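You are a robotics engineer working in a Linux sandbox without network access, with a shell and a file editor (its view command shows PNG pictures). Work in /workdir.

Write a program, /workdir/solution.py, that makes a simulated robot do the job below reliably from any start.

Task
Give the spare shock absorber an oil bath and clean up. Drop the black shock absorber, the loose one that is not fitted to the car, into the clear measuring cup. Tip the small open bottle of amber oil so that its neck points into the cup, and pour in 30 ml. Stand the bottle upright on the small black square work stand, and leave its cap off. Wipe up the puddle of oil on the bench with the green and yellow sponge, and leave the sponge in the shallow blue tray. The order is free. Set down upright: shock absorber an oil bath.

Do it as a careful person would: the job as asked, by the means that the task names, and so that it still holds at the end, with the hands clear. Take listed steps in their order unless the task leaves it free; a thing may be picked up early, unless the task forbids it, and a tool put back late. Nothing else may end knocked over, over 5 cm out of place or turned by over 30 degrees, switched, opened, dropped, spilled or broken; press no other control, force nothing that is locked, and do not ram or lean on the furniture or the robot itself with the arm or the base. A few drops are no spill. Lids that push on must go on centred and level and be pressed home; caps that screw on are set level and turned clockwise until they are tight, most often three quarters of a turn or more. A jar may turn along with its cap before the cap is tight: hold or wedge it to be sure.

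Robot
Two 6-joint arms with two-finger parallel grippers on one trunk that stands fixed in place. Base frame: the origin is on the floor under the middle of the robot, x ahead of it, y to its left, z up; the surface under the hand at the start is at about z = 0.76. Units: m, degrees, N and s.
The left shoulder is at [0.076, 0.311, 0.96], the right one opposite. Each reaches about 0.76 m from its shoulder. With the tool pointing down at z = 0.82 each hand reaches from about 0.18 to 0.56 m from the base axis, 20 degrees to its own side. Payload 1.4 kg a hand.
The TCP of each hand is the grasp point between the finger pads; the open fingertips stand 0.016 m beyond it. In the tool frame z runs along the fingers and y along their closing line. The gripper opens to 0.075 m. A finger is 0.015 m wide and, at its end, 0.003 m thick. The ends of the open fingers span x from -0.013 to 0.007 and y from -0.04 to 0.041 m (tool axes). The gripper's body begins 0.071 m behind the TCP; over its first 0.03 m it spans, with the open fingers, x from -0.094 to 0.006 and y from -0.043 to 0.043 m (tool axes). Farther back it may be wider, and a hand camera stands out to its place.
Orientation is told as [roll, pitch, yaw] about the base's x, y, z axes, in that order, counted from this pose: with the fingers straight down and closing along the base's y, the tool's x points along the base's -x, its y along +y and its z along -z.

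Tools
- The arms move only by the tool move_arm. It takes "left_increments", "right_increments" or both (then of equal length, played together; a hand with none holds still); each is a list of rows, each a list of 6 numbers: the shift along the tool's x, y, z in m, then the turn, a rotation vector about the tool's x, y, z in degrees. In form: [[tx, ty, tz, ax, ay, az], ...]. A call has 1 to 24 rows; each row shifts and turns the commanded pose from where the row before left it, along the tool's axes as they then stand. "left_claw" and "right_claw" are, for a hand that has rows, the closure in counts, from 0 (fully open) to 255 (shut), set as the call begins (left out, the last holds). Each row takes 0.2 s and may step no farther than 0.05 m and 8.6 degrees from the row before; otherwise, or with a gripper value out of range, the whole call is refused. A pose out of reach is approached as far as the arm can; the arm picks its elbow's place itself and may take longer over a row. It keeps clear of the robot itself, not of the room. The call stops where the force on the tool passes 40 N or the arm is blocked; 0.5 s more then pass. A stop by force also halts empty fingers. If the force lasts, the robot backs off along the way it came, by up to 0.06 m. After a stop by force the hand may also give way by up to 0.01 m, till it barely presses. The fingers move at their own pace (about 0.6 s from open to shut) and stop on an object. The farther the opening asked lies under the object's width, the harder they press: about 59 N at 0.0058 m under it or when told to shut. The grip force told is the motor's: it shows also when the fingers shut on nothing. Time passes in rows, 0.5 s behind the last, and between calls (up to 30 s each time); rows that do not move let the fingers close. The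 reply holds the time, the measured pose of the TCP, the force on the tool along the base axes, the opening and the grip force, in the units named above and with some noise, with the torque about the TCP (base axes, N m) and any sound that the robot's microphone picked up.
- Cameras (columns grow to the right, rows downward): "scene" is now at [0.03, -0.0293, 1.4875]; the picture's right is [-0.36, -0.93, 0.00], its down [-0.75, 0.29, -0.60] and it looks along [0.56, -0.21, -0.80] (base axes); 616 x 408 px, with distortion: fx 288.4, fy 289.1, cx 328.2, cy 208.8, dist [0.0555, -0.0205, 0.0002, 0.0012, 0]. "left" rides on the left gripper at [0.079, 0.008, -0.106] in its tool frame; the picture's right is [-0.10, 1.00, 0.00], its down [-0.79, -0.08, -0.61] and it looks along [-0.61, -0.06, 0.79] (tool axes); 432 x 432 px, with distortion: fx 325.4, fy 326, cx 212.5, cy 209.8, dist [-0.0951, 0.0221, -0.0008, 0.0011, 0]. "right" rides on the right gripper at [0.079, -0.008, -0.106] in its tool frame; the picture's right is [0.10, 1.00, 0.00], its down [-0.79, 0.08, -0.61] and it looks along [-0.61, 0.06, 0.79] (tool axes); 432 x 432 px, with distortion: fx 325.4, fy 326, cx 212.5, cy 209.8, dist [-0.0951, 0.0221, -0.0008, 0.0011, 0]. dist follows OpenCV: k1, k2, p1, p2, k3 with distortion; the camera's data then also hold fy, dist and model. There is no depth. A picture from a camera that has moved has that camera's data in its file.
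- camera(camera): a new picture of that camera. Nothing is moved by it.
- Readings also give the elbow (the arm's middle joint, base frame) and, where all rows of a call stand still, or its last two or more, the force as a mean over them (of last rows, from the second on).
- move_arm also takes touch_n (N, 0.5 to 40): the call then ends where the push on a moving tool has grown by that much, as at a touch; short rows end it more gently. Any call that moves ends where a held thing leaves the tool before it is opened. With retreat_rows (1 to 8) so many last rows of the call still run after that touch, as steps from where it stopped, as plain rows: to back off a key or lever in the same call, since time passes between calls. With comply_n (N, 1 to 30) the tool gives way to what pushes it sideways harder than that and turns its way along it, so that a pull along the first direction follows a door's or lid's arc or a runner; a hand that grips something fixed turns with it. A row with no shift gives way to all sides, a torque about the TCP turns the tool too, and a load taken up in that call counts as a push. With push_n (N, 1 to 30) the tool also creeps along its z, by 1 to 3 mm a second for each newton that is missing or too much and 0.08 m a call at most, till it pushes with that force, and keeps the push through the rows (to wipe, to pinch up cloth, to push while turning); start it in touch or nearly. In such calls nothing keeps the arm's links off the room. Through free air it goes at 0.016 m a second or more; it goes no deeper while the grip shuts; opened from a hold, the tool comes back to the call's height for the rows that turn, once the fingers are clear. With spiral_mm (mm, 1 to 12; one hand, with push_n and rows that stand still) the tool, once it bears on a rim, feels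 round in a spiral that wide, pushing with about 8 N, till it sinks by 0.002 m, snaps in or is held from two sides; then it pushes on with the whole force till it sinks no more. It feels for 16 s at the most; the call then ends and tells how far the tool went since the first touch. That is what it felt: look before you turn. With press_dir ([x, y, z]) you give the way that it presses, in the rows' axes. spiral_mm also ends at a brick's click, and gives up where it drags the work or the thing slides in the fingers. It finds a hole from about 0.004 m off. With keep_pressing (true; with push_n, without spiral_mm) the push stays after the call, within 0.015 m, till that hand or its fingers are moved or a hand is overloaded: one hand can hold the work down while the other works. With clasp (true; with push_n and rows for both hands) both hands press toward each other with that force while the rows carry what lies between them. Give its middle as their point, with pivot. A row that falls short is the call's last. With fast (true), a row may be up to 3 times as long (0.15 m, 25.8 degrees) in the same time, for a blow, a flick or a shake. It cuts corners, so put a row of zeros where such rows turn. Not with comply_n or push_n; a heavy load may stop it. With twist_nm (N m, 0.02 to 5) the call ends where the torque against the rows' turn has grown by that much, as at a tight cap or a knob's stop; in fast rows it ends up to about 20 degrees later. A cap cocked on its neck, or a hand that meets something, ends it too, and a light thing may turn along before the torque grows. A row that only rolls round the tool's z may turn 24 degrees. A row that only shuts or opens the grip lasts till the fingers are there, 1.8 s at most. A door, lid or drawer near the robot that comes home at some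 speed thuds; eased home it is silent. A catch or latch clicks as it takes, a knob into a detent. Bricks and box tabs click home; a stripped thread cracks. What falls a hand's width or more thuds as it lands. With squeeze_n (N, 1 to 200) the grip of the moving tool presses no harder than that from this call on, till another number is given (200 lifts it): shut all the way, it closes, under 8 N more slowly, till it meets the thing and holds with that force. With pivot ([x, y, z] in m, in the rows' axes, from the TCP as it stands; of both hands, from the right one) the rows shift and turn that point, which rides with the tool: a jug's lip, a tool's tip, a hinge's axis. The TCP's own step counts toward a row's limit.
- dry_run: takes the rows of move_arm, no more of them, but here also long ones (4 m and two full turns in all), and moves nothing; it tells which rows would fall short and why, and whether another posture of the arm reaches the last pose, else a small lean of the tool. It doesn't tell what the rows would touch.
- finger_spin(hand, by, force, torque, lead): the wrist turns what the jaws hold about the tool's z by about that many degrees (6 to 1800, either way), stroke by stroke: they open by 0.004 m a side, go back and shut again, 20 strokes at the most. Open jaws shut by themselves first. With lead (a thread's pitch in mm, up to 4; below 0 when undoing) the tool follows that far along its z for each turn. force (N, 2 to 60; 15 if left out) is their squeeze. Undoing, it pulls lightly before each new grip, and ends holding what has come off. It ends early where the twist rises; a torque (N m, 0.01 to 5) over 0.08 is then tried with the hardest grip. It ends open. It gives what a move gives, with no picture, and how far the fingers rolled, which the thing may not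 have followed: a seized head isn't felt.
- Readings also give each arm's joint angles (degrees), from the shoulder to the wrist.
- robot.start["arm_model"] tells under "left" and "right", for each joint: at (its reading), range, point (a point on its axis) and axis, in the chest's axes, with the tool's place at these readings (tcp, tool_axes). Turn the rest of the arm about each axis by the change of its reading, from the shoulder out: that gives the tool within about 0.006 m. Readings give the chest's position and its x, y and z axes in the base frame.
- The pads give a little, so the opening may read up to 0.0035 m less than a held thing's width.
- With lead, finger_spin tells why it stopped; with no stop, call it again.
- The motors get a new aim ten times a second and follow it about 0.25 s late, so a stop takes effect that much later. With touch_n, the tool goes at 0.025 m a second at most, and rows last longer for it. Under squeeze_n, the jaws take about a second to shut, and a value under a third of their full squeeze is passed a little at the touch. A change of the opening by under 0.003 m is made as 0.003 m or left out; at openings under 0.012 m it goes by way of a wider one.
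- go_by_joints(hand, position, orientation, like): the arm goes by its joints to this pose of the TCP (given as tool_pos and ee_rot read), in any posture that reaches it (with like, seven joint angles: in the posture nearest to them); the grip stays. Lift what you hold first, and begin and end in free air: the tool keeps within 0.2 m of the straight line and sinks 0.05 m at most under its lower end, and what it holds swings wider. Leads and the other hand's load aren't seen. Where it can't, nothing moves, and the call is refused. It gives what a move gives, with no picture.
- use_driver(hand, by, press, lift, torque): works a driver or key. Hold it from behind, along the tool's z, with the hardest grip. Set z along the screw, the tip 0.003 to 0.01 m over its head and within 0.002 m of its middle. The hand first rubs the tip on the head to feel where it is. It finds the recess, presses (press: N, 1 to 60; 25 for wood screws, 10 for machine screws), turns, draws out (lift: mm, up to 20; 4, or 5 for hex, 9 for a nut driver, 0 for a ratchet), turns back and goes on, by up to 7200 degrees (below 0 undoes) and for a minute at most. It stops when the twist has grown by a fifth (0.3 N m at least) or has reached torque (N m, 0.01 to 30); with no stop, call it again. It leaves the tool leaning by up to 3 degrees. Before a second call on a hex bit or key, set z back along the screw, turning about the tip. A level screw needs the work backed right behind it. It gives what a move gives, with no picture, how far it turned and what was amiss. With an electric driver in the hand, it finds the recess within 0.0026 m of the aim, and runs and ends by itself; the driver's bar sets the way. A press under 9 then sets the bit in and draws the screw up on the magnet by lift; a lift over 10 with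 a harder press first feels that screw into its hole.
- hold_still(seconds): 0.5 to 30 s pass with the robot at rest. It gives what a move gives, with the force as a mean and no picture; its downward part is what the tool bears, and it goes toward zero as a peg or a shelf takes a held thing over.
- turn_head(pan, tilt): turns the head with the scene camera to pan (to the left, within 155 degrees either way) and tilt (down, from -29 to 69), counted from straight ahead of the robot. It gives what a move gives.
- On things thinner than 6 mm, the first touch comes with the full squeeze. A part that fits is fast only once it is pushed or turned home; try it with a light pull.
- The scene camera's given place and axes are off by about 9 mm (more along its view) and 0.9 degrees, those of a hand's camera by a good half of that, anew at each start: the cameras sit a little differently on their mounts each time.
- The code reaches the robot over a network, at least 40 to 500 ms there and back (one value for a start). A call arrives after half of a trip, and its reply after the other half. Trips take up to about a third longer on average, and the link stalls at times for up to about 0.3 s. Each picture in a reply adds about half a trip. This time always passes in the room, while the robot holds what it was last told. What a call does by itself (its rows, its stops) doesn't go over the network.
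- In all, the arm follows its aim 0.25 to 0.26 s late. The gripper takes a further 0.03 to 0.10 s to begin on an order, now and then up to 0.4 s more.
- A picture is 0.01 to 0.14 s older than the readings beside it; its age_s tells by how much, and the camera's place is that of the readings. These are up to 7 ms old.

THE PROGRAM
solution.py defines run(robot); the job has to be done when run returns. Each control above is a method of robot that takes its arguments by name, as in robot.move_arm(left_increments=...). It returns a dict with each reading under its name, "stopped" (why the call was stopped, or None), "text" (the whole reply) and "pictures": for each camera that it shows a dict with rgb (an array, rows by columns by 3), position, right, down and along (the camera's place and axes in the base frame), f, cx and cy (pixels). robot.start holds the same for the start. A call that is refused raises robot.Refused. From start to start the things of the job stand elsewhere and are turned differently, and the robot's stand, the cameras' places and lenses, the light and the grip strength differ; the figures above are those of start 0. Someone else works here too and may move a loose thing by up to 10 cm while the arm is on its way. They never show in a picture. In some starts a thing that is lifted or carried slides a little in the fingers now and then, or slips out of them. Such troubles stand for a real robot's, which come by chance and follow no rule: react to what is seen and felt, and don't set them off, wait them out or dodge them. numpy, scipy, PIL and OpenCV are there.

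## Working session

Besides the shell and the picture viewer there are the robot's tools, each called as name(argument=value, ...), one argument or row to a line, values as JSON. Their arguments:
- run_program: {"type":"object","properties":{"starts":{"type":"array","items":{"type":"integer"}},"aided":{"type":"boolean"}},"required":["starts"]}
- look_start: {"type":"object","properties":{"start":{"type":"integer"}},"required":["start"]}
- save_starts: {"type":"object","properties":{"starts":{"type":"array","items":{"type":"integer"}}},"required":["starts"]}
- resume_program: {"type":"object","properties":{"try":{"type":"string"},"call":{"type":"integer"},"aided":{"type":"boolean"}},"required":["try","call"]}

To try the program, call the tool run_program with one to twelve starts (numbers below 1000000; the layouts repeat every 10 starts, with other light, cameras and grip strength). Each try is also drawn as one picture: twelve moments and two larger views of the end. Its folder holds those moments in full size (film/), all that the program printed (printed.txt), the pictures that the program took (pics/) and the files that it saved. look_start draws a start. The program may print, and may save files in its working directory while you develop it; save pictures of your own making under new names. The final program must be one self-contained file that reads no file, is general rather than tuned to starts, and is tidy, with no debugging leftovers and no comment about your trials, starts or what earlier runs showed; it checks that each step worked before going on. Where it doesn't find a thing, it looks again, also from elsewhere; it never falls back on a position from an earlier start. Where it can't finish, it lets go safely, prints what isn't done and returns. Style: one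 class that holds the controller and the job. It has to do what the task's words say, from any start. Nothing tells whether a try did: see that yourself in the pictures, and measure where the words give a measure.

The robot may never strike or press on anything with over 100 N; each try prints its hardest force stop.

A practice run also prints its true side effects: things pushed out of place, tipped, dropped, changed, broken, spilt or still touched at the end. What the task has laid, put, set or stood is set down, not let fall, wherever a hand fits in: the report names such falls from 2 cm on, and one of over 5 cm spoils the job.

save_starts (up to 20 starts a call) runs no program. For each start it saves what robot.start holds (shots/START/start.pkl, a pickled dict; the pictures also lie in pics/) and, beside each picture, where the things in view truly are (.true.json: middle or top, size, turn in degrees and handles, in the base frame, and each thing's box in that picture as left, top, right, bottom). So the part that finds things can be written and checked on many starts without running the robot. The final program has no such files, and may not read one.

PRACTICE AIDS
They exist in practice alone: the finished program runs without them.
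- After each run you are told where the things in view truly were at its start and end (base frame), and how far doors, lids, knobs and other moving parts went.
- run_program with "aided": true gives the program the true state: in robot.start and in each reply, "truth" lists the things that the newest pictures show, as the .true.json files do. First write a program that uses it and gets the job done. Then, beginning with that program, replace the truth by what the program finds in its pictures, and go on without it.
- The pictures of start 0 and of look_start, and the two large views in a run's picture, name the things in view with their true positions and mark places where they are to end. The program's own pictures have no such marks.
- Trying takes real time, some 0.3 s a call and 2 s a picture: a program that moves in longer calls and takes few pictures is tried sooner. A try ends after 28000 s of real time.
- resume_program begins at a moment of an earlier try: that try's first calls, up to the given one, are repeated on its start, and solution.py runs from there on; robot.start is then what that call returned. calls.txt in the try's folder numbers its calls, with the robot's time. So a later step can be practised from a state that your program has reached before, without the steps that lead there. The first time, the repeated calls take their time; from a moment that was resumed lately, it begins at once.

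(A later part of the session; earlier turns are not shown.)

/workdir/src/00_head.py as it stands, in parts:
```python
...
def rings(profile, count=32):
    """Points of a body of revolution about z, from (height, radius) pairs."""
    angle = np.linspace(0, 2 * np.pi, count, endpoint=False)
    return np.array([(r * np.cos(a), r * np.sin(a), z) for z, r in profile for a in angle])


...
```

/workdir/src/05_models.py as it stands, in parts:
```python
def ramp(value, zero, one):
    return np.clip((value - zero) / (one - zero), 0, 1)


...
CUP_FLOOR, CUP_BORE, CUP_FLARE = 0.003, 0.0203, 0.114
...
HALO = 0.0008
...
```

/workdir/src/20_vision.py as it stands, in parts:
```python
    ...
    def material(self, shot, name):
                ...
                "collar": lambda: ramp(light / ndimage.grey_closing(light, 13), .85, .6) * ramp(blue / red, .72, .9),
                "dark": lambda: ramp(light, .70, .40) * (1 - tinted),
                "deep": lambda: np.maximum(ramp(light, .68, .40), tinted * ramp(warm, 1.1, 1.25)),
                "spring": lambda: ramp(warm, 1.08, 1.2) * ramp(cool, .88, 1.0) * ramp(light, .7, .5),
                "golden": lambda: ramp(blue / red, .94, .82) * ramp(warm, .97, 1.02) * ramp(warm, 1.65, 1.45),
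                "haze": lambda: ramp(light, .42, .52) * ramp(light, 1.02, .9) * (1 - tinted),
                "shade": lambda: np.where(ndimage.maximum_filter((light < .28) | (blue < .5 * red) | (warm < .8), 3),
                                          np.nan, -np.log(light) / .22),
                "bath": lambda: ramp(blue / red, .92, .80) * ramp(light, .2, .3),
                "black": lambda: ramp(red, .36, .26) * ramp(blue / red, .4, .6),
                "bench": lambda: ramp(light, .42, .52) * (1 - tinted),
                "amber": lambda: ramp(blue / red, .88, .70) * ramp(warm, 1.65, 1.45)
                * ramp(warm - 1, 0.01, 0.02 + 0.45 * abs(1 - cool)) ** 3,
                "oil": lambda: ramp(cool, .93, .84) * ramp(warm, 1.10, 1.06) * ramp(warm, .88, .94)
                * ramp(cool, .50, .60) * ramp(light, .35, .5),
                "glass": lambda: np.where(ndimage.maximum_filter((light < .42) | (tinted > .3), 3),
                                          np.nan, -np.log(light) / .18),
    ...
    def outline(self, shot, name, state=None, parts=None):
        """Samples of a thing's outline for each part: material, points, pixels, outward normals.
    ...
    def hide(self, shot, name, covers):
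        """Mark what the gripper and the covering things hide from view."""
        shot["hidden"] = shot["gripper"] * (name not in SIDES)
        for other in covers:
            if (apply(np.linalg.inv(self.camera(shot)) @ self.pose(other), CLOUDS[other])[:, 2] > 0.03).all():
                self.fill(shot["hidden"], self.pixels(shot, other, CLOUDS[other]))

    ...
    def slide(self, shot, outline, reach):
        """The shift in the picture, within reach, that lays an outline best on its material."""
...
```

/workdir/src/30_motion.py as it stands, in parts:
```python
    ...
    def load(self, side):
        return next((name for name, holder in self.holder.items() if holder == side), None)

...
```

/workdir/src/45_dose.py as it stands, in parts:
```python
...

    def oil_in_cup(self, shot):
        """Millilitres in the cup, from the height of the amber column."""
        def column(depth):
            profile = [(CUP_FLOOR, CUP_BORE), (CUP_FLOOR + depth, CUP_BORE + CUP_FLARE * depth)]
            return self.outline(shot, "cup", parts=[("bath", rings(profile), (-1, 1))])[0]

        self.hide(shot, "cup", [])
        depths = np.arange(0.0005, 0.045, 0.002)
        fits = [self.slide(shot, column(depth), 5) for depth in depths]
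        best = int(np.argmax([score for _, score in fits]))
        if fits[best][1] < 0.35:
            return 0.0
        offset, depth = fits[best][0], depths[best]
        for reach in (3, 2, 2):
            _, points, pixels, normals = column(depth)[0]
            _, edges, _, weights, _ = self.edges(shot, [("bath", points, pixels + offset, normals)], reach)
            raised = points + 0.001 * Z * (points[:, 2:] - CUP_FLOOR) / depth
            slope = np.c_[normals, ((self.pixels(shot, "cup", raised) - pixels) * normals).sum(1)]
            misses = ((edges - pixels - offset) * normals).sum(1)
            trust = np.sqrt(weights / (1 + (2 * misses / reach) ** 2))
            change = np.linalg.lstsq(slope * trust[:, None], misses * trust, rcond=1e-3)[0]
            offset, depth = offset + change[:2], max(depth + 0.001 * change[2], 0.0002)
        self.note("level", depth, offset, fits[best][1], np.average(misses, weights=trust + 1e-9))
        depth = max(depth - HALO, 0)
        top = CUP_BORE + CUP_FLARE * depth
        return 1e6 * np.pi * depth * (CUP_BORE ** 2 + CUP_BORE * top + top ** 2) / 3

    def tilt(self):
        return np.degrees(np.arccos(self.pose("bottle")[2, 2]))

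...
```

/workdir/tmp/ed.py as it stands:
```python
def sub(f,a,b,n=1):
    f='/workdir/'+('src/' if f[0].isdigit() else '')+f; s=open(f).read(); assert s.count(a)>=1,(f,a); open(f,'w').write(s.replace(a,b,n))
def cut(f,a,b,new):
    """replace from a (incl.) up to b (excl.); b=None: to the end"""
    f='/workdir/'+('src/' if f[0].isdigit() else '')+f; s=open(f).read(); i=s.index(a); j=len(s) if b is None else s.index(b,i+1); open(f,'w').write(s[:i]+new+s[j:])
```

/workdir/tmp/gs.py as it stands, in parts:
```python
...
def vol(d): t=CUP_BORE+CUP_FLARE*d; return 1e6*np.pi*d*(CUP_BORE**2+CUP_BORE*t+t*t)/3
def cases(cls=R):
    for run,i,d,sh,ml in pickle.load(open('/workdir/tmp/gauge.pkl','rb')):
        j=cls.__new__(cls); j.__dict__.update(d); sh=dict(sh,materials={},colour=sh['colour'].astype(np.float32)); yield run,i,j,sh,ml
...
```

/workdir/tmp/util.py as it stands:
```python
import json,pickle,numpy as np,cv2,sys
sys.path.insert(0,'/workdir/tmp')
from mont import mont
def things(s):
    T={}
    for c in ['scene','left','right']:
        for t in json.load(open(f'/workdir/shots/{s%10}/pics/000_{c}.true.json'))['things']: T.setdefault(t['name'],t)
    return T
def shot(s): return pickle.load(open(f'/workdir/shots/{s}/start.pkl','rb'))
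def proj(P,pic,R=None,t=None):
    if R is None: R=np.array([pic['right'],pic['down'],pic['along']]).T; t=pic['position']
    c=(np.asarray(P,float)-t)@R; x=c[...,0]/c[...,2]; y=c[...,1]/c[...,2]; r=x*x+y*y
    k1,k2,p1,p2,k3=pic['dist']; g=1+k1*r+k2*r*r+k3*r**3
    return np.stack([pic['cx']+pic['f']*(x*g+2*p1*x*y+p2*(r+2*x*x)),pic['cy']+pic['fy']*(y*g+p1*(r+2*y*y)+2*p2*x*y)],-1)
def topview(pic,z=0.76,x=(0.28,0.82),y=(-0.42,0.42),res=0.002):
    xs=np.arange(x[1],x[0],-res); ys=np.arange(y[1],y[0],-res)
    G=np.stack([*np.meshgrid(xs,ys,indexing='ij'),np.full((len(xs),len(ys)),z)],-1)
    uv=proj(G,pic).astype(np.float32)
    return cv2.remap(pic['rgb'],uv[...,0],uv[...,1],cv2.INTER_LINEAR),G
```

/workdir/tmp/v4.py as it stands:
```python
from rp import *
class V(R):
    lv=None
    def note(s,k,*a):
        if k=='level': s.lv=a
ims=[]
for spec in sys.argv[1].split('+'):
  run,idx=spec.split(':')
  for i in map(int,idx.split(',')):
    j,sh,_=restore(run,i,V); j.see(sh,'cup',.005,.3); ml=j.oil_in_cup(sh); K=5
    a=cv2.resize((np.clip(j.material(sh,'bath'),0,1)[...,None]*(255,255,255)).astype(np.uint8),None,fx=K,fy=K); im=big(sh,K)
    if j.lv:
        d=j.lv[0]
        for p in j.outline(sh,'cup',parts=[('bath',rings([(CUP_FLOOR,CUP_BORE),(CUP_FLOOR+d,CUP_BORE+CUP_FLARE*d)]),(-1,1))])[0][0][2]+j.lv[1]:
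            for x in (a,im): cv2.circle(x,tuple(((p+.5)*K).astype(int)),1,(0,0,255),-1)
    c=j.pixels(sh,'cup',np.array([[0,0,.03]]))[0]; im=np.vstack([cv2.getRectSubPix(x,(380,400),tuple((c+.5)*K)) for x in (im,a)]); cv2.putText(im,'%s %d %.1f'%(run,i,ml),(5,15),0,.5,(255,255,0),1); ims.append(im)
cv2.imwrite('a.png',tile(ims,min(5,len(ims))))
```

View /workdir/tmp/a.png

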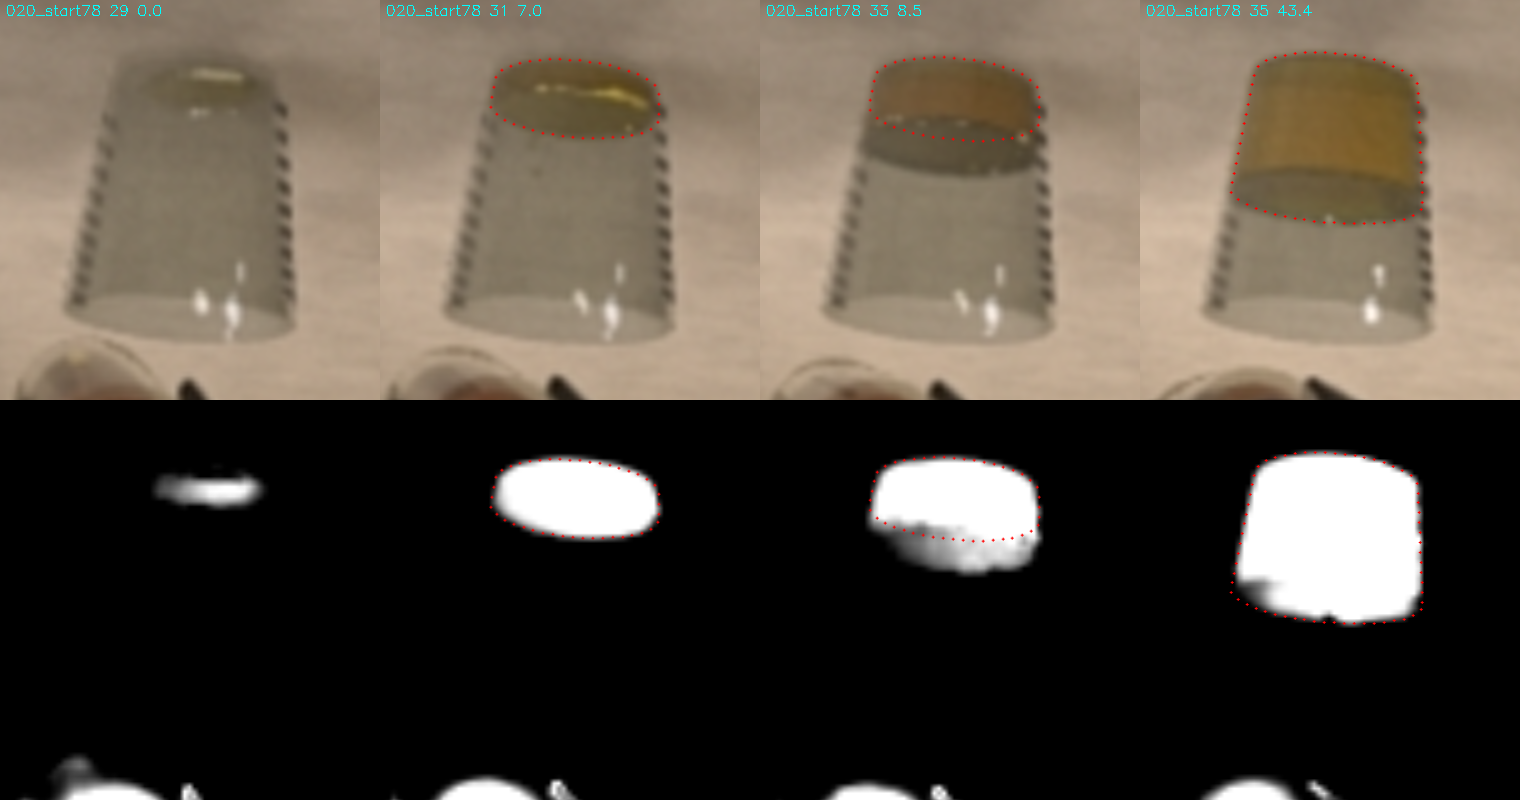

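```bash
cd /workdir/tmp && cat dv.py | head -30; cat > g1.py <<'E'
from gs import *
def col(j,sh,d,mats): return j.outline(sh,'cup',parts=[(m,rings([(CUP_FLOOR,CUP_BORE),(CUP_FLOOR+d,CUP_BORE+CUP_FLARE*d)]),(-1,1)) for m in mats])[0]
ds=np.arange(.0005,.045,.002); out=[]
for run,i,j,sh,ml in cases():
    if (run,i)==('020_start78',33): ml=20
    c=cv2.GaussianBlur(sh['colour'],(0,0),.7)+.02; light=c.mean(-1); br=c[...,2]/c[...,0]
    sh['materials']['dim']=(-np.log(light)/.25).astype(np.float32)
    sh['materials']['b2']=(ramp(br,.95,.83)*ramp(light,.2,.3)).astype(np.float32)
    j.hide(sh,'cup',[])
    S={k:np.array([j.slide(sh,col(j,sh,d,k),5)[1] for d in ds]) for k in (('bath',),('b2',),('bath','dim'),('b2','dim'))}
    out.append((run,i,ml,S))
pickle.dump(out,open('g1.pkl','wb'))
E
time python g1.py; cat > g2.py <<'E'
from gs import *
out=pickle.load(open('g1.pkl','rb')); ds=np.arange(.0005,.045,.002)
for k in out[0][3]:
    M=[];E=[]
    for run,i,ml,S in out:
        s=S[k]
        if ml==0: E.append((s.max(),run,i,ds[s.argmax()])); continue
        d=brentq(lambda d:vol(d)-ml,-.001,.1)+HALO; near=np.abs(ds-d)<.0035
        M.append((s[near].max()-s[~near].max(),s[near].max(),run,i,round(ml,1),ds[~near][s[~near].argmax()]))
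    M.sort(); E.sort(reverse=True); print(k,len(M),len(E)); print(' margins',np.percentile([m[0] for m in M],[0,2,10,50]),'scores',np.percentile([m[1] for m in M],[0,2,10,50]))
    for m in M[:6]: print('   %.2f %.2f'%m[:2],*m[2:])
    print('  empty',[('%.2f'%e[0],e[1],e[2],round(e[3],3)) for e in E[:6]])
E
python g2.py
```

```text
import sys,glob; sys.path.insert(0,'/workdir/tmp')
from util import *
exec(''.join(open(f).read() for f in sorted(glob.glob('/workdir/src/*.py'))))
np.set_printoptions(precision=4,suppress=True,linewidth=200)
NAMES={'shock':'shock absorber','cup':'measuring cup','bottle':'shock oil bottle','stand':'car work stand','sponge':'sponge','tray':'parts tray'}
def truepose(t):
    c=t.get('centre') or t['top']; y=t.get('yaw')
    if y is None: d=np.subtract(t['corners'][0],t['corners'][1]); y=heading(d)
    return shift([c[0],c[1],BENCH])@about(Z,float(y))
class Fake:
    def __init__(s,start): s.start=start; s.next=start['pictures']
    def camera(s,camera): return {'pictures':{camera:s.next[camera]}}
def draw(im,job,shot,name,state,edges,k=2):
    pts,px,nr,w,_=edges; m=job.pixels(shot,name,pts,state)
    for a,b,c in zip(m,px,w):
        cv2.circle(im,tuple(((a+.5)*k).astype(int)),1,(0,255,0) if c>.4 else (0,0,255),-1)
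        if c>.4 and length(a-b)>1.8: cv2.circle(im,tuple(((b+.5)*k).astype(int)),1,(255,0,255),-1)
def big(shot,k=2): return cv2.resize(np.ascontiguousarray(shot['rgb'][:,:,::-1]),None,fx=k,fy=k,interpolation=cv2.INTER_CUBIC)
('bath',) 131 241
 margins [-0.02 -0.    0.01  0.07] scores [0.58 0.69 0.76 0.89]
   -0.02 0.84 018_start55 51 28.0 0.0165
   -0.01 0.79 020_start78 33 20 0.0085
   -0.00 0.92 018_start59 47 28.1 0.0165
   -0.00 0.84 018_start55 47 22.7 0.0125
   -0.00 0.83 018_start55 49 25.8 0.0145
   0.00 0.93 019_start68 36 27.8 0.0165
  empty [('0.81', '016_start32', 34, np.float64(0.0)), ('0.70', '018_start57', 43, np.float64(0.0)), ('0.62', '020_start70', 31, np.float64(0.0)), ('0.50', '019_start66', 32, np.float64(0.0)), ('0.50', '018_start51', 43, np.float64(0.0)), ('0.47', '020_start75', 31, np.float64(0.0))]
('b2',) 131 241
 margins [0.02 0.04 0.07 0.13] scores [0.56 0.72 0.79 0.91]
   0.02 0.88 018_start55 51 28.0 0.0165
   0.03 0.94 019_start68 36 27.8 0.0165
   0.04 0.86 018_start55 49 25.8 0.0145
   0.04 0.88 018_start52 47 18.9 0.0105
   0.05 0.92 019_start66 40 28.4 0.0165
   0.05 0.88 018_start55 47 22.7 0.0125
  empty [('0.92', '016_start32', 34, np.float64(0.0)), ('0.81', '018_start57', 43, np.float64(0.0)), ('0.74', '020_start70', 31, np.float64(0.0)), ('0.63', '020_start75', 31, np.float64(0.0)), ('0.62', '019_start66', 32, np.float64(0.0)), ('0.56', '018_start51', 43, np.float64(0.0))]
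('bath', 'dim') 131 241
 margins [0.01 0.02 0.03 0.09] scores [0.62 0.73 0.81 0.91]
   0.01 0.92 019_start65 35 27.7 0.0165
   0.02 0.95 018_start59 47 28.1 0.0165
   0.02 0.86 019_start63 35 28.3 0.0165
   0.02 0.96 020_start70 37 27.7 0.0165
   0.03 0.93 019_start66 40 28.4 0.0165
   0.03 0.90 019_start62 33 27.7 0.0165
  empty [('0.81', '016_start32', 34, np.float64(0.0)), ('0.76', '018_start57', 43, np.float64(0.0)), ('0.67', '020_start70', 31, np.float64(0.0)), ('0.62', '018_start51', 43, np.float64(0.0)), ('0.62', '020_start75', 31, np.float64(0.0)), ('0.61', '019_start66', 32, np.float64(0.0))]
('b2', 'dim') 131 241
 margins [0.05 0.05 0.06 0.11] scores [0.62 0.76 0.85 0.93]
   0.05 0.96 018_start59 47 28.1 0.0165
   0.05 0.93 019_start65 35 27.7 0.0165
   0.05 0.92 019_start65 33 25.8 0.0225
   0.05 0.78 016_start34 35 2.6 0.006500000000000001
   0.05 0.90 019_start63 33 16.6 0.0165
   0.05 0.95 019_start66 40 28.4 0.0165
  empty [('0.87', '016_start32', 34, np.float64(0.0)), ('0.81', '018_start57', 43, np.float64(0.0)), ('0.76', '020_start70', 31, np.float64(0.0)), ('0.71', '020_start75', 31, np.float64(0.0)), ('0.70', '019_start66', 32, np.float64(0.0)), ('0.67', '018_start51', 43, np.float64(0.0))]
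real	1m1.132s
user	1m0.006s
sys	0m1.149s
```

```bash
cd /workdir/tmp && cat > g3.py <<'E'
from gs import *
import sys
def gauge(self,shot,sel,ref,gate):
        def column(depth,mats):
            profile = [(CUP_FLOOR, CUP_BORE), (CUP_FLOOR + depth, CUP_BORE + CUP_FLARE * depth)]
            return self.outline(shot, "cup", parts=[(m, rings(profile), (-1, 1)) for m in mats])[0]
        self.hide(shot, "cup", [])
        depths = np.arange(0.0005, 0.045, 0.002)
        fits = [self.slide(shot, column(depth,sel), 5) for depth in depths]
        best = int(np.argmax([score for _, score in fits]))
        offset, depth = fits[best][0], depths[best]
        g=self.slide(shot, column(depth,[ref]), 5)[1]
        if g < gate: return 0.0,g
        for reach in (3, 2, 2):
            _, points, pixels, normals = column(depth,[ref])[0]
            _, edges, _, weights, _ = self.edges(shot, [(ref, points, pixels + offset, normals)], reach)
            raised = points + 0.001 * Z * (points[:, 2:] - CUP_FLOOR) / depth
            slope = np.c_[normals, ((self.pixels(shot, "cup", raised) - pixels) * normals).sum(1)]
            misses = ((edges - pixels - offset) * normals).sum(1)
            trust = np.sqrt(weights / (1 + (2 * misses / reach) ** 2))
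            change = np.linalg.lstsq(slope * trust[:, None], misses * trust, rcond=1e-3)[0]
            offset, depth = offset + change[:2], max(depth + 0.001 * change[2], 0.0002)
        return vol(max(depth - HALO, 0)),g
V={'old':(['bath'],'bath',.35),'b2':(['b2'],'b2',.4),'b2dim':(['b2','dim'],'b2',.4),'b3dim':(['b3','dim'],'b3',.4)}
out=[]; part=int(sys.argv[1])
for n,(run,i,j,sh,ml) in enumerate(cases()):
    if n%2!=part or (ml==0 and n%6>1): continue
    if (run,i)==('020_start78',33): ml=18
    r={}
    for cast in (.95,1,1.05):
        s=dict(sh,materials={},colour=sh['colour']*np.float32([1,1,cast]))
        c=cv2.GaussianBlur(s['colour'],(0,0),.7)+.02; light=c.mean(-1); br=c[...,2]/c[...,0]
        s['materials']['dim']=(-np.log(light)/.25).astype(np.float32)
        s['materials']['b2']=(ramp(br,.95,.83)*ramp(light,.2,.3)).astype(np.float32)
        s['materials']['b3']=(ramp(br,.98,.83)*ramp(light,.2,.3)).astype(np.float32)
        for k,v in V.items(): r[k,cast]=gauge(j,s,*v)
    out.append((run,i,ml,r))
pickle.dump(out,open(f'g3_{part}.pkl','wb'))
E
(OMP_NUM_THREADS=1 python g3.py 0 & OMP_NUM_THREADS=1 python g3.py 1; wait); cat > g4.py <<'E'
import pickle,numpy as np
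out=pickle.load(open('g3_0.pkl','rb'))+pickle.load(open('g3_1.pkl','rb'))
for k in sorted(out[0][3]):
    e=np.array([r[k][0]-ml for _,_,ml,r in out]); ml=np.array([o[2] for o in out]); g=np.array([o[3][k][1] for o in out])
    big=ml>15; print(k,'bias %.2f sd %.2f'%(np.median(e[big]),1.48*np.median(abs(e[big]-np.median(e[big])))),'gate min %.2f'%g[ml>3].min(),'bad',[(o[0][4:].replace('start',''),o[1],round(float(o[2])),round(float(x))) for o,x in zip(out,e) if abs(x)>1.8][:9],(abs(e)>1.8).sum())
E
python g4.py
```

```text
('b2', 0.95) bias 1.25 sd 0.37 gate min 0.42 bad [('52', 49, 27, 3), ('62', 33, 28, 2), ('68', 38, 29, 2), ('70', 35, 24, 2), ('70', 39, 30, 2), ('76', 35, 28, 3), ('78', 33, 18, 5), ('79', 33, 15, 2), ('79', 37, 29, 3)] 19
('b2', 1) bias 0.52 sd 0.17 gate min 0.56 bad [('78', 33, 18, 4)] 1
('b2', 1.05) bias -0.21 sd 0.09 gate min 0.58 bad [('78', 33, 18, -11)] 1
('b2dim', 0.95) bias 1.25 sd 0.36 gate min 0.41 bad [('52', 49, 27, 3), ('62', 33, 28, 2), ('68', 38, 29, 2), ('70', 35, 24, 2), ('70', 39, 30, 2), ('76', 35, 28, 3), ('78', 33, 18, 5), ('79', 33, 15, 2), ('79', 37, 29, 3)] 19
('b2dim', 1) bias 0.54 sd 0.19 gate min 0.55 bad [('78', 33, 18, 4)] 1
('b2dim', 1.05) bias -0.17 sd 0.06 gate min 0.57 bad [('78', 33, 18, 3)] 1
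('b3dim', 0.95) bias 1.23 sd 0.37 gate min 0.33 bad [('36', 70, 13, -13), ('52', 49, 27, 3), ('55', 45, 7, 2), ('62', 33, 28, 2), ('68', 38, 29, 2), ('70', 35, 24, 2), ('70', 39, 30, 2), ('76', 35, 28, 3), ('78', 33, 18, 5)] 23
('b3dim', 1) bias 0.84 sd 0.24 gate min 0.50 bad [('78', 33, 18, 4), ('79', 37, 29, 2), ('74', 33, 19, 2)] 3
('b3dim', 1.05) bias 0.08 sd 0.06 gate min 0.56 bad [('78', 33, 18, 3)] 1
('old', 0.95) bias 0.79 sd 0.23 gate min 0.54 bad [('78', 33, 18, 4), ('79', 37, 29, 2), ('74', 33, 19, 2)] 3
('old', 1) bias 0.00 sd 0.00 gate min 0.58 bad [('78', 33, 18, -9)] 1
('old', 1.05) bias -0.96 sd 0.50 gate min 0.53 bad [('33', 98, 26, -15), ('55', 49, 26, -12), ('63', 33, 17, -2), ('72', 35, 29, -2), ('75', 39, 30, -3), ('78', 33, 18, -12), ('79', 37, 29, -2), ('33', 100, 33, -12), ('34', 37, 32, -3)] 17
```

```bash
cd /workdir/tmp && python - <<'E'
s=open('g3.py').read()
s=s.replace("def gauge(self,shot,sel,ref,gate):","def gauge(self,shot,sel,ref,gate,fine):").replace("column(depth,[ref])[0]\n","column(depth,[fine])[0]\n").replace("[(ref, points, pixels + offset, normals)]","[(fine, points, pixels + offset, normals)]")
s=s.replace(s[s.index("V={"):s.index("out=[]")],"V={'lb':(['b2','dim'],'b2',.35,'lb'),'lb2':(['b2','lb'],'b2',.35,'lb'),'lb3':(['b2','dim','lb'],'b2',.35,'lb')}\n")
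s=s.replace("ml=18","ml=21.4").replace("        for k,v in V","        s['materials']['lb']=(-np.log(c[...,2])/.4).astype(np.float32)\n        for k,v in V")
open('g3.py','w').write(s)
E
(OMP_NUM_THREADS=1 python g3.py 0 & OMP_NUM_THREADS=1 python g3.py 1; wait); python g4.py
```

```text
('lb', 0.95) bias 0.82 sd 0.52 gate min 0.41 bad [('52', 49, 27, 3), ('62', 33, 28, 2), ('68', 38, 29, 2), ('76', 35, 28, 2), ('79', 37, 29, 2), ('52', 51, 30, 2), ('74', 33, 19, 2), ('79', 39, 30, 2)] 8
('lb', 1) bias 0.76 sd 0.51 gate min 0.55 bad [('52', 49, 27, 3), ('62', 33, 28, 2), ('76', 35, 28, 2), ('79', 37, 29, 2), ('74', 33, 19, 2)] 5
('lb', 1.05) bias 0.75 sd 0.50 gate min 0.57 bad [('52', 49, 27, 3), ('62', 33, 28, 2), ('76', 35, 28, 2), ('79', 37, 29, 2), ('74', 33, 19, 2)] 5
('lb2', 0.95) bias 0.82 sd 0.54 gate min 0.41 bad [('52', 49, 27, 3), ('62', 33, 28, 2), ('68', 38, 29, 2), ('76', 35, 28, 2), ('79', 37, 29, 2), ('52', 51, 30, 2), ('74', 33, 19, 2), ('79', 39, 30, 2)] 8
('lb2', 1) bias 0.76 sd 0.52 gate min 0.55 bad [('52', 49, 27, 3), ('62', 33, 28, 2), ('76', 35, 28, 2), ('79', 37, 29, 2), ('74', 33, 19, 2)] 5
('lb2', 1.05) bias 0.74 sd 0.49 gate min 0.57 bad [('52', 49, 27, 3), ('62', 33, 28, 2), ('76', 35, 28, 2), ('79', 37, 29, 2), ('74', 33, 19, 2)] 5
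('lb3', 0.95) bias 0.82 sd 0.54 gate min 0.41 bad [('52', 49, 27, 3), ('62', 33, 28, 2), ('68', 38, 29, 2), ('76', 35, 28, 2), ('79', 37, 29, 2), ('52', 51, 30, 2), ('74', 33, 19, 2), ('79', 39, 30, 2)] 8
('lb3', 1) bias 0.79 sd 0.53 gate min 0.55 bad [('52', 49, 27, 3), ('62', 33, 28, 2), ('68', 38, 29, 2), ('76', 35, 28, 2), ('79', 37, 29, 2), ('74', 33, 19, 2)] 6
('lb3', 1.05) bias 0.75 sd 0.50 gate min 0.57 bad [('52', 49, 27, 3), ('62', 33, 28, 2), ('76', 35, 28, 2), ('79', 37, 29, 2), ('74', 33, 19, 2)] 5
```

```bash
cd /workdir/tmp && cat v2.py | head -30; python - <<'E'
from ed import *
sub('20_vision.py','''"bath": lambda: ramp(blue / red, .92, .80) * ramp(light, .2, .3),''','''"bath": lambda: ramp(blue / red, .95, .83) * ramp(light, .2, .3),
                "dim": lambda: -np.log(light) / .25,
                "unblue": lambda: -np.log(blue) / .4,''')
cut('45_dose.py','    def oil_in_cup','    def tilt','''    def oil_in_cup(self, shot):
        """Millilitres in the cup, from the height of the column that is both darker and yellower than the glass."""
        def column(depth, *materials):
            points = rings([(CUP_FLOOR, CUP_BORE), (CUP_FLOOR + depth, CUP_BORE + CUP_FLARE * depth)])
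            return self.outline(shot, "cup", parts=[(material, points, (-1, 1)) for material in materials])[0]

        self.hide(shot, "cup", [])
        fits = [(*self.slide(shot, column(depth, "bath", "dim"), 5), depth) for depth in np.arange(0.0005, 0.045, 0.002)]
        offset, _, depth = max(fits, key=lambda fit: fit[1])
        if self.slide(shot, column(depth, "bath"), 5)[1] < 0.35:
            return 0.0
        for reach in (3, 2, 2):
            material, points, pixels, normals = column(depth, "unblue")[0]
            _, edges, _, weights, _ = self.edges(shot, [(material, points, pixels + offset, normals)], reach)
            raised = points + 0.001 * Z * (points[:, 2:] - CUP_FLOOR) / depth
            slope = np.c_[normals, ((self.pixels(shot, "cup", raised) - pixels) * normals).sum(1)]
            misses = ((edges - pixels - offset) * normals).sum(1)
            trust = np.sqrt(weights / (1 + (2 * misses / reach) ** 2))
            change = np.linalg.lstsq(slope * trust[:, None], misses * trust, rcond=1e-3)[0]
            offset, depth = offset + change[:2], max(depth + 0.001 * change[2], 0.0002)
        self.note("level", depth, offset)
        depth = max(depth - HALO, 0)
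        top = CUP_BORE + CUP_FLARE * depth
        return 1e6 * np.pi * depth * (CUP_BORE ** 2 + CUP_BORE * top + top ** 2) / 3

''')
E
sed -i "s/j.material(sh,'bath'),0,1)/j.material(sh,'unblue')*.25,0,1)/" v4.py; python v4.py 018_start52:49+019_start62:33+020_start76:35+020_start79:37+020_start78:33
```

```text
from rp import *
ims=[]
for run in sys.argv[1:]:
    L=load(run); idx=[e[1] for e in L['log'] if e[0]=='shoot' and L['pics'][e[1]]['camera']=='right' and 'bottle' in e[2]['holder']]
    j,sh,_=restore(run,idx[-1]); j.see(sh,'cup',.005,.3); ml=j.oil_in_cup(sh); K=7
    c=j.pixels(sh,'cup',np.array([[0,0,.03]]))[0]; im=cv2.getRectSubPix(big(sh,K),(460,520),tuple((c+.5)*K)); cv2.putText(im,'%s %.1f'%(run,ml),(5,15),0,.5,(255,255,0),1); ims.append(im)
cv2.imwrite('a.png',tile(ims,4))
```

View /workdir/tmp/a.png

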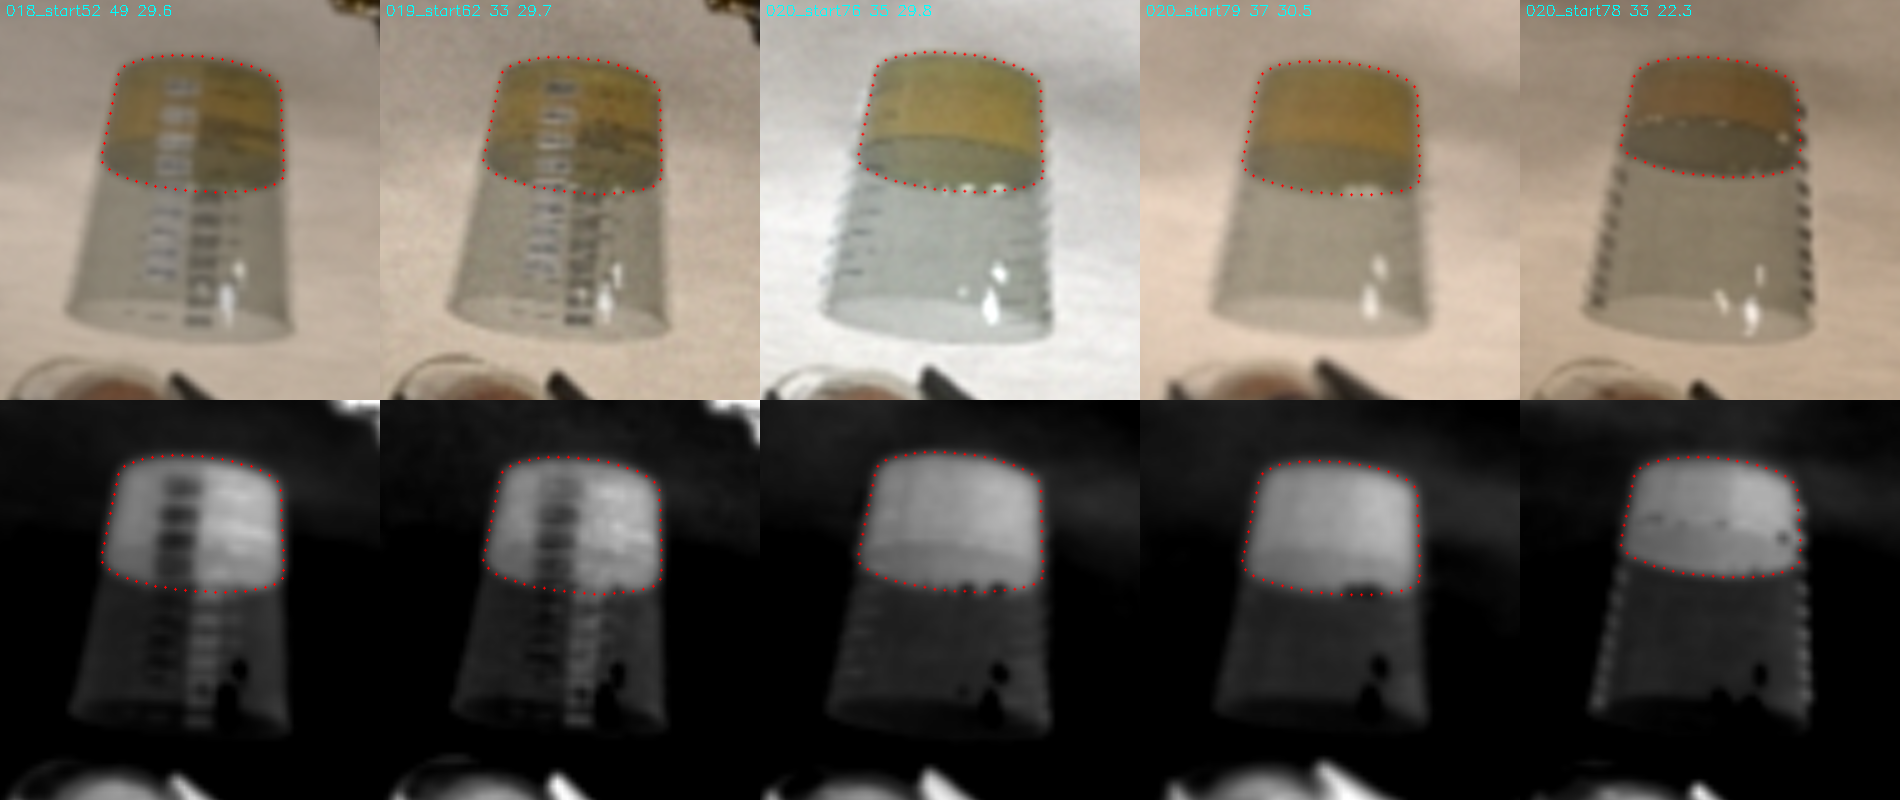

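```bash
cd /workdir/tmp && cat > g5.py <<'E'
from gs import *
import sys
def gauge(self,shot):
        def column(depth, *materials):
            points = rings([(CUP_FLOOR, CUP_BORE), (CUP_FLOOR + depth, CUP_BORE + CUP_FLARE * depth)])
            return self.outline(shot, "cup", parts=[(material, points, (-1, 1)) for material in materials])[0]
        self.hide(shot, "cup", [])
        depth = max(np.arange(0.0005, 0.045, 0.002), key=lambda d: self.slide(shot, column(d, "bath", "dim"), 2)[1]); d0=depth
        g=self.slide(shot, column(depth, "bath"), 2)[1]
        if g < 0.35: return 0.0,g,0
        for reach in (4, 2, 2):
            _, points, pixels, normals = column(depth, "unblue")[0]
            _, edges, _, weights, _ = self.edges(shot, [("unblue", points, pixels, normals)], reach)
            slope = ((self.pixels(shot, "cup", points + 0.001 * Z) - pixels) * normals).sum(1) / 0.001
            far = slope > 0.8 * slope.max()
            depth = max(depth + np.median((((edges - pixels) * normals).sum(1) / slope)[far]), 0.0002)
        return vol(depth),g,depth-d0
out=[]; part=int(sys.argv[1])
for n,(run,i,j,sh,ml) in enumerate(cases()):
    if n%2!=part: continue
    if (run,i)==('020_start78',33): ml=21.4
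    r={}
    for cast in (.95,1,1.05):
        s=dict(sh,materials={},colour=sh['colour']*np.float32([1,1,cast])); r['far',cast]=gauge(j,s)
    out.append((run,i,ml,r))
pickle.dump(out,open(f'g3_{part}.pkl','wb'))
E
(OMP_NUM_THREADS=1 python g5.py 0 & OMP_NUM_THREADS=1 python g5.py 1; wait); python g4.py; python - <<'E'
import pickle,numpy as np
out=sorted(pickle.load(open('/workdir/tmp/g3_0.pkl','rb'))+pickle.load(open('/workdir/tmp/g3_1.pkl','rb')),key=lambda o:o[:2])
last=None
for run,i,ml,r in out:
    v=r['far',1]
    if ml>0 or v[0]>0:
        if run!=last: print('\n'+run[-2:],end=': '); last=run
        print('%d %.1f(%+.1f)'%(i,ml,v[0]-ml),end='  ')
print(np.percentile([o[3]['far',1][2] for o in out if o[2]>3],[0,10,50,90,100]))
E
```

```text
('far', 0.95) bias -0.52 sd 1.58 gate min 0.41 bad [('36', 70, 13, 8), ('50', 47, 28, -2), ('54', 51, 29, -3), ('55', 45, 7, 2), ('57', 49, 29, -2), ('58', 49, 29, -2), ('64', 37, 26, -2), ('65', 29, 2, 4), ('65', 33, 26, 7)] 32
('far', 1) bias -0.53 sd 1.58 gate min 0.54 bad [('36', 70, 13, 8), ('50', 47, 28, -2), ('54', 51, 29, -3), ('55', 45, 7, 2), ('57', 49, 29, -2), ('58', 49, 29, -2), ('64', 37, 26, -2), ('65', 29, 2, 4), ('65', 33, 26, 7)] 31
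('far', 1.05) bias -0.49 sd 1.57 gate min 0.54 bad [('36', 70, 13, 8), ('50', 47, 28, -2), ('54', 51, 29, -3), ('55', 45, 7, 2), ('57', 49, 29, -2), ('58', 49, 29, -2), ('64', 37, 26, -2), ('65', 29, 2, 4), ('65', 33, 26, 7)] 31

30: 55 0.9(-0.3)  57 30.5(+0.2)  
31: 81 0.0(+0.3)  83 6.5(+0.6)  85 30.2(+1.1)  
32: 34 0.0(+1.5)  36 33.8(+1.3)  
33: 96 3.9(+0.8)  98 26.0(+0.7)  100 33.3(-0.6)  
34: 35 2.6(+0.7)  37 31.5(+0.2)  
36: 68 2.0(+5.7)  70 12.9(+7.6)  72 29.6(+6.0)  
37: 44 0.7(+0.0)  46 30.6(+0.5)  
38: 58 1.6(+0.6)  60 30.4(+1.0)  
39: 95 5.7(+0.3)  97 30.6(+0.5)  
50: 43 1.5(-0.1)  45 14.3(+0.2)  47 27.5(-1.9)  49 28.5(-1.0)  
51: 43 0.0(+0.3)  45 8.2(+0.7)  47 27.1(-1.5)  49 28.0(-1.0)  51 30.0(-0.8)  
52: 45 5.6(+1.4)  47 18.9(+0.7)  49 27.0(+0.8)  51 29.6(-0.1)  
54: 45 0.1(+0.2)  47 14.1(-0.2)  49 27.4(-2.9)  51 29.1(-2.9)  
55: 45 6.7(+2.0)  47 22.7(+0.6)  49 25.8(+0.7)  51 28.0(+1.8)  
56: 49 2.3(+0.2)  51 14.7(+0.9)  53 27.3(-1.2)  55 29.1(-1.1)  
57: 43 0.0(+0.3)  45 13.8(-0.0)  47 27.3(-2.3)  49 29.3(-2.1)  
58: 45 4.9(-0.2)  47 16.9(+0.1)  49 29.3(-2.0)  
59: 43 1.0(+0.7)  45 15.4(+1.3)  47 28.1(-0.6)  
60: 31 2.8(-1.4)  33 10.3(+0.2)  35 25.5(-0.8)  37 28.3(-0.6)  
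61: 29 0.0(+0.3)  31 8.0(+0.5)  33 24.3(-1.5)  35 26.5(-0.9)  37 28.6(-0.9)  
62: 29 1.8(-0.3)  31 12.7(+1.2)  33 27.7(-0.1)  35 30.3(-1.5)  
63: 31 4.6(-0.1)  33 16.6(+0.3)  35 28.3(-1.8)  
64: 31 0.0(+0.3)  33 8.4(+0.4)  35 23.6(-2.2)  37 26.5(-2.4)  39 29.0(-2.6)  
65: 29 1.8(+4.4)  31 13.3(+6.2)  33 25.8(+6.9)  35 27.7(+8.3)  37 30.1(+8.9)  
66: 32 0.0(+0.3)  34 8.9(+0.2)  36 23.3(-1.3)  38 26.0(+0.4)  40 28.4(-0.4)  
67: 31 1.4(+0.2)  33 13.6(+0.4)  35 27.2(-1.9)  37 29.0(-1.6)  
68: 28 0.0(+0.3)  30 7.1(+0.7)  32 23.4(-1.8)  34 26.1(-2.1)  36 27.8(-1.4)  38 29.3(-0.9)  
69: 29 0.3(-0.1)  31 13.5(+0.7)  33 26.4(-0.9)  35 28.7(-1.2)  
70: 31 0.0(+0.3)  33 9.3(+0.5)  35 24.2(-0.7)  37 27.7(-1.1)  39 29.6(-0.4)  
71: 31 4.9(+0.6)  33 16.7(+1.0)  35 29.9(-0.5)  
72: 31 3.3(+0.3)  33 16.4(+0.4)  35 29.2(-1.6)  
74: 31 5.2(+1.5)  33 18.9(+2.8)  35 30.1(-0.5)  
75: 31 0.0(+0.5)  33 8.5(+5.6)  35 23.9(+8.6)  37 26.8(+10.4)  39 30.0(+10.1)  
76: 31 3.6(+0.2)  33 15.1(+1.0)  35 27.9(-0.2)  37 30.4(-1.0)  
77: 31 5.8(+0.1)  33 18.0(+0.1)  35 30.1(-2.1)  
78: 31 7.0(+0.1)  33 21.4(-0.0)  35 43.4(-2.1)  
79: 31 2.4(-0.0)  33 14.8(+0.6)  35 27.9(-0.7)  37 28.5(+0.8)  39 30.3(+0.8)  
84: 31 4.3(+0.1)  33 17.4(+0.8)  35 29.3(-1.8)  
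85: 31 3.2(+3.4)  33 15.2(+5.5)  35 29.2(+8.6)  [-0.00318938 -0.00212472 -0.00100795  0.00197584  0.00491111]
```

```bash
cd /workdir/tmp && cat v3.py; python v2.py 018_start52 019_start62 020_start72 020_start76 019_start66 020_start70 020_start74 020_start85
```

```text
from rp import *
from scipy.optimize import brentq
def vol(d): t=CUP_BORE+CUP_FLARE*d; return 1e6*np.pi*d*(CUP_BORE**2+CUP_BORE*t+t*t)/3
class V(R):
    def note(s,k,*a):
        if k=='level': s.lv=a
ims=[]
for run in sys.argv[1:]:
    L=load(run); idx=[e[1] for e in L['log'] if e[0]=='shoot' and L['pics'][e[1]]['camera']=='right' and 'bottle' in e[2]['holder']]
    j,sh,_=restore(run,idx[-1],V); j.see(sh,'cup',.005,.3); ml=j.oil_in_cup(sh); K=12; im=big(sh,K); off=j.lv[1]
    eye=place(np.linalg.inv(j.pose('cup'))@j.camera(sh)); a=np.radians(heading(eye)+np.arange(-80,81,16))
    for v,col,dr in [(x,(255,0,0),.0012) for x in range(10,100,10)]+[(ml,(0,0,255),0),(1e-6,(0,0,255),0)]:
        d=brentq(lambda d:vol(d)-v,0,.1); r=CUP_BORE+CUP_FLARE*d+dr; aa=a+(0 if dr else .14)
        for p in j.pixels(sh,'cup',np.c_[r*np.cos(aa),r*np.sin(aa),0*a+CUP_FLOOR+d])+off: cv2.circle(im,tuple(((p+.5)*K).astype(int)),2,col,-1)
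    c=j.pixels(sh,'cup',np.array([[0,0,.03]]))[0]; im=cv2.getRectSubPix(im,(620,800),tuple((c+.5)*K)); cv2.putText(im,'%s %.1f'%(run,ml),(5,15),0,.5,(255,255,0),1); ims.append(im); print(run,j.lv)
cv2.imwrite('a.png',tile(ims,3))
```

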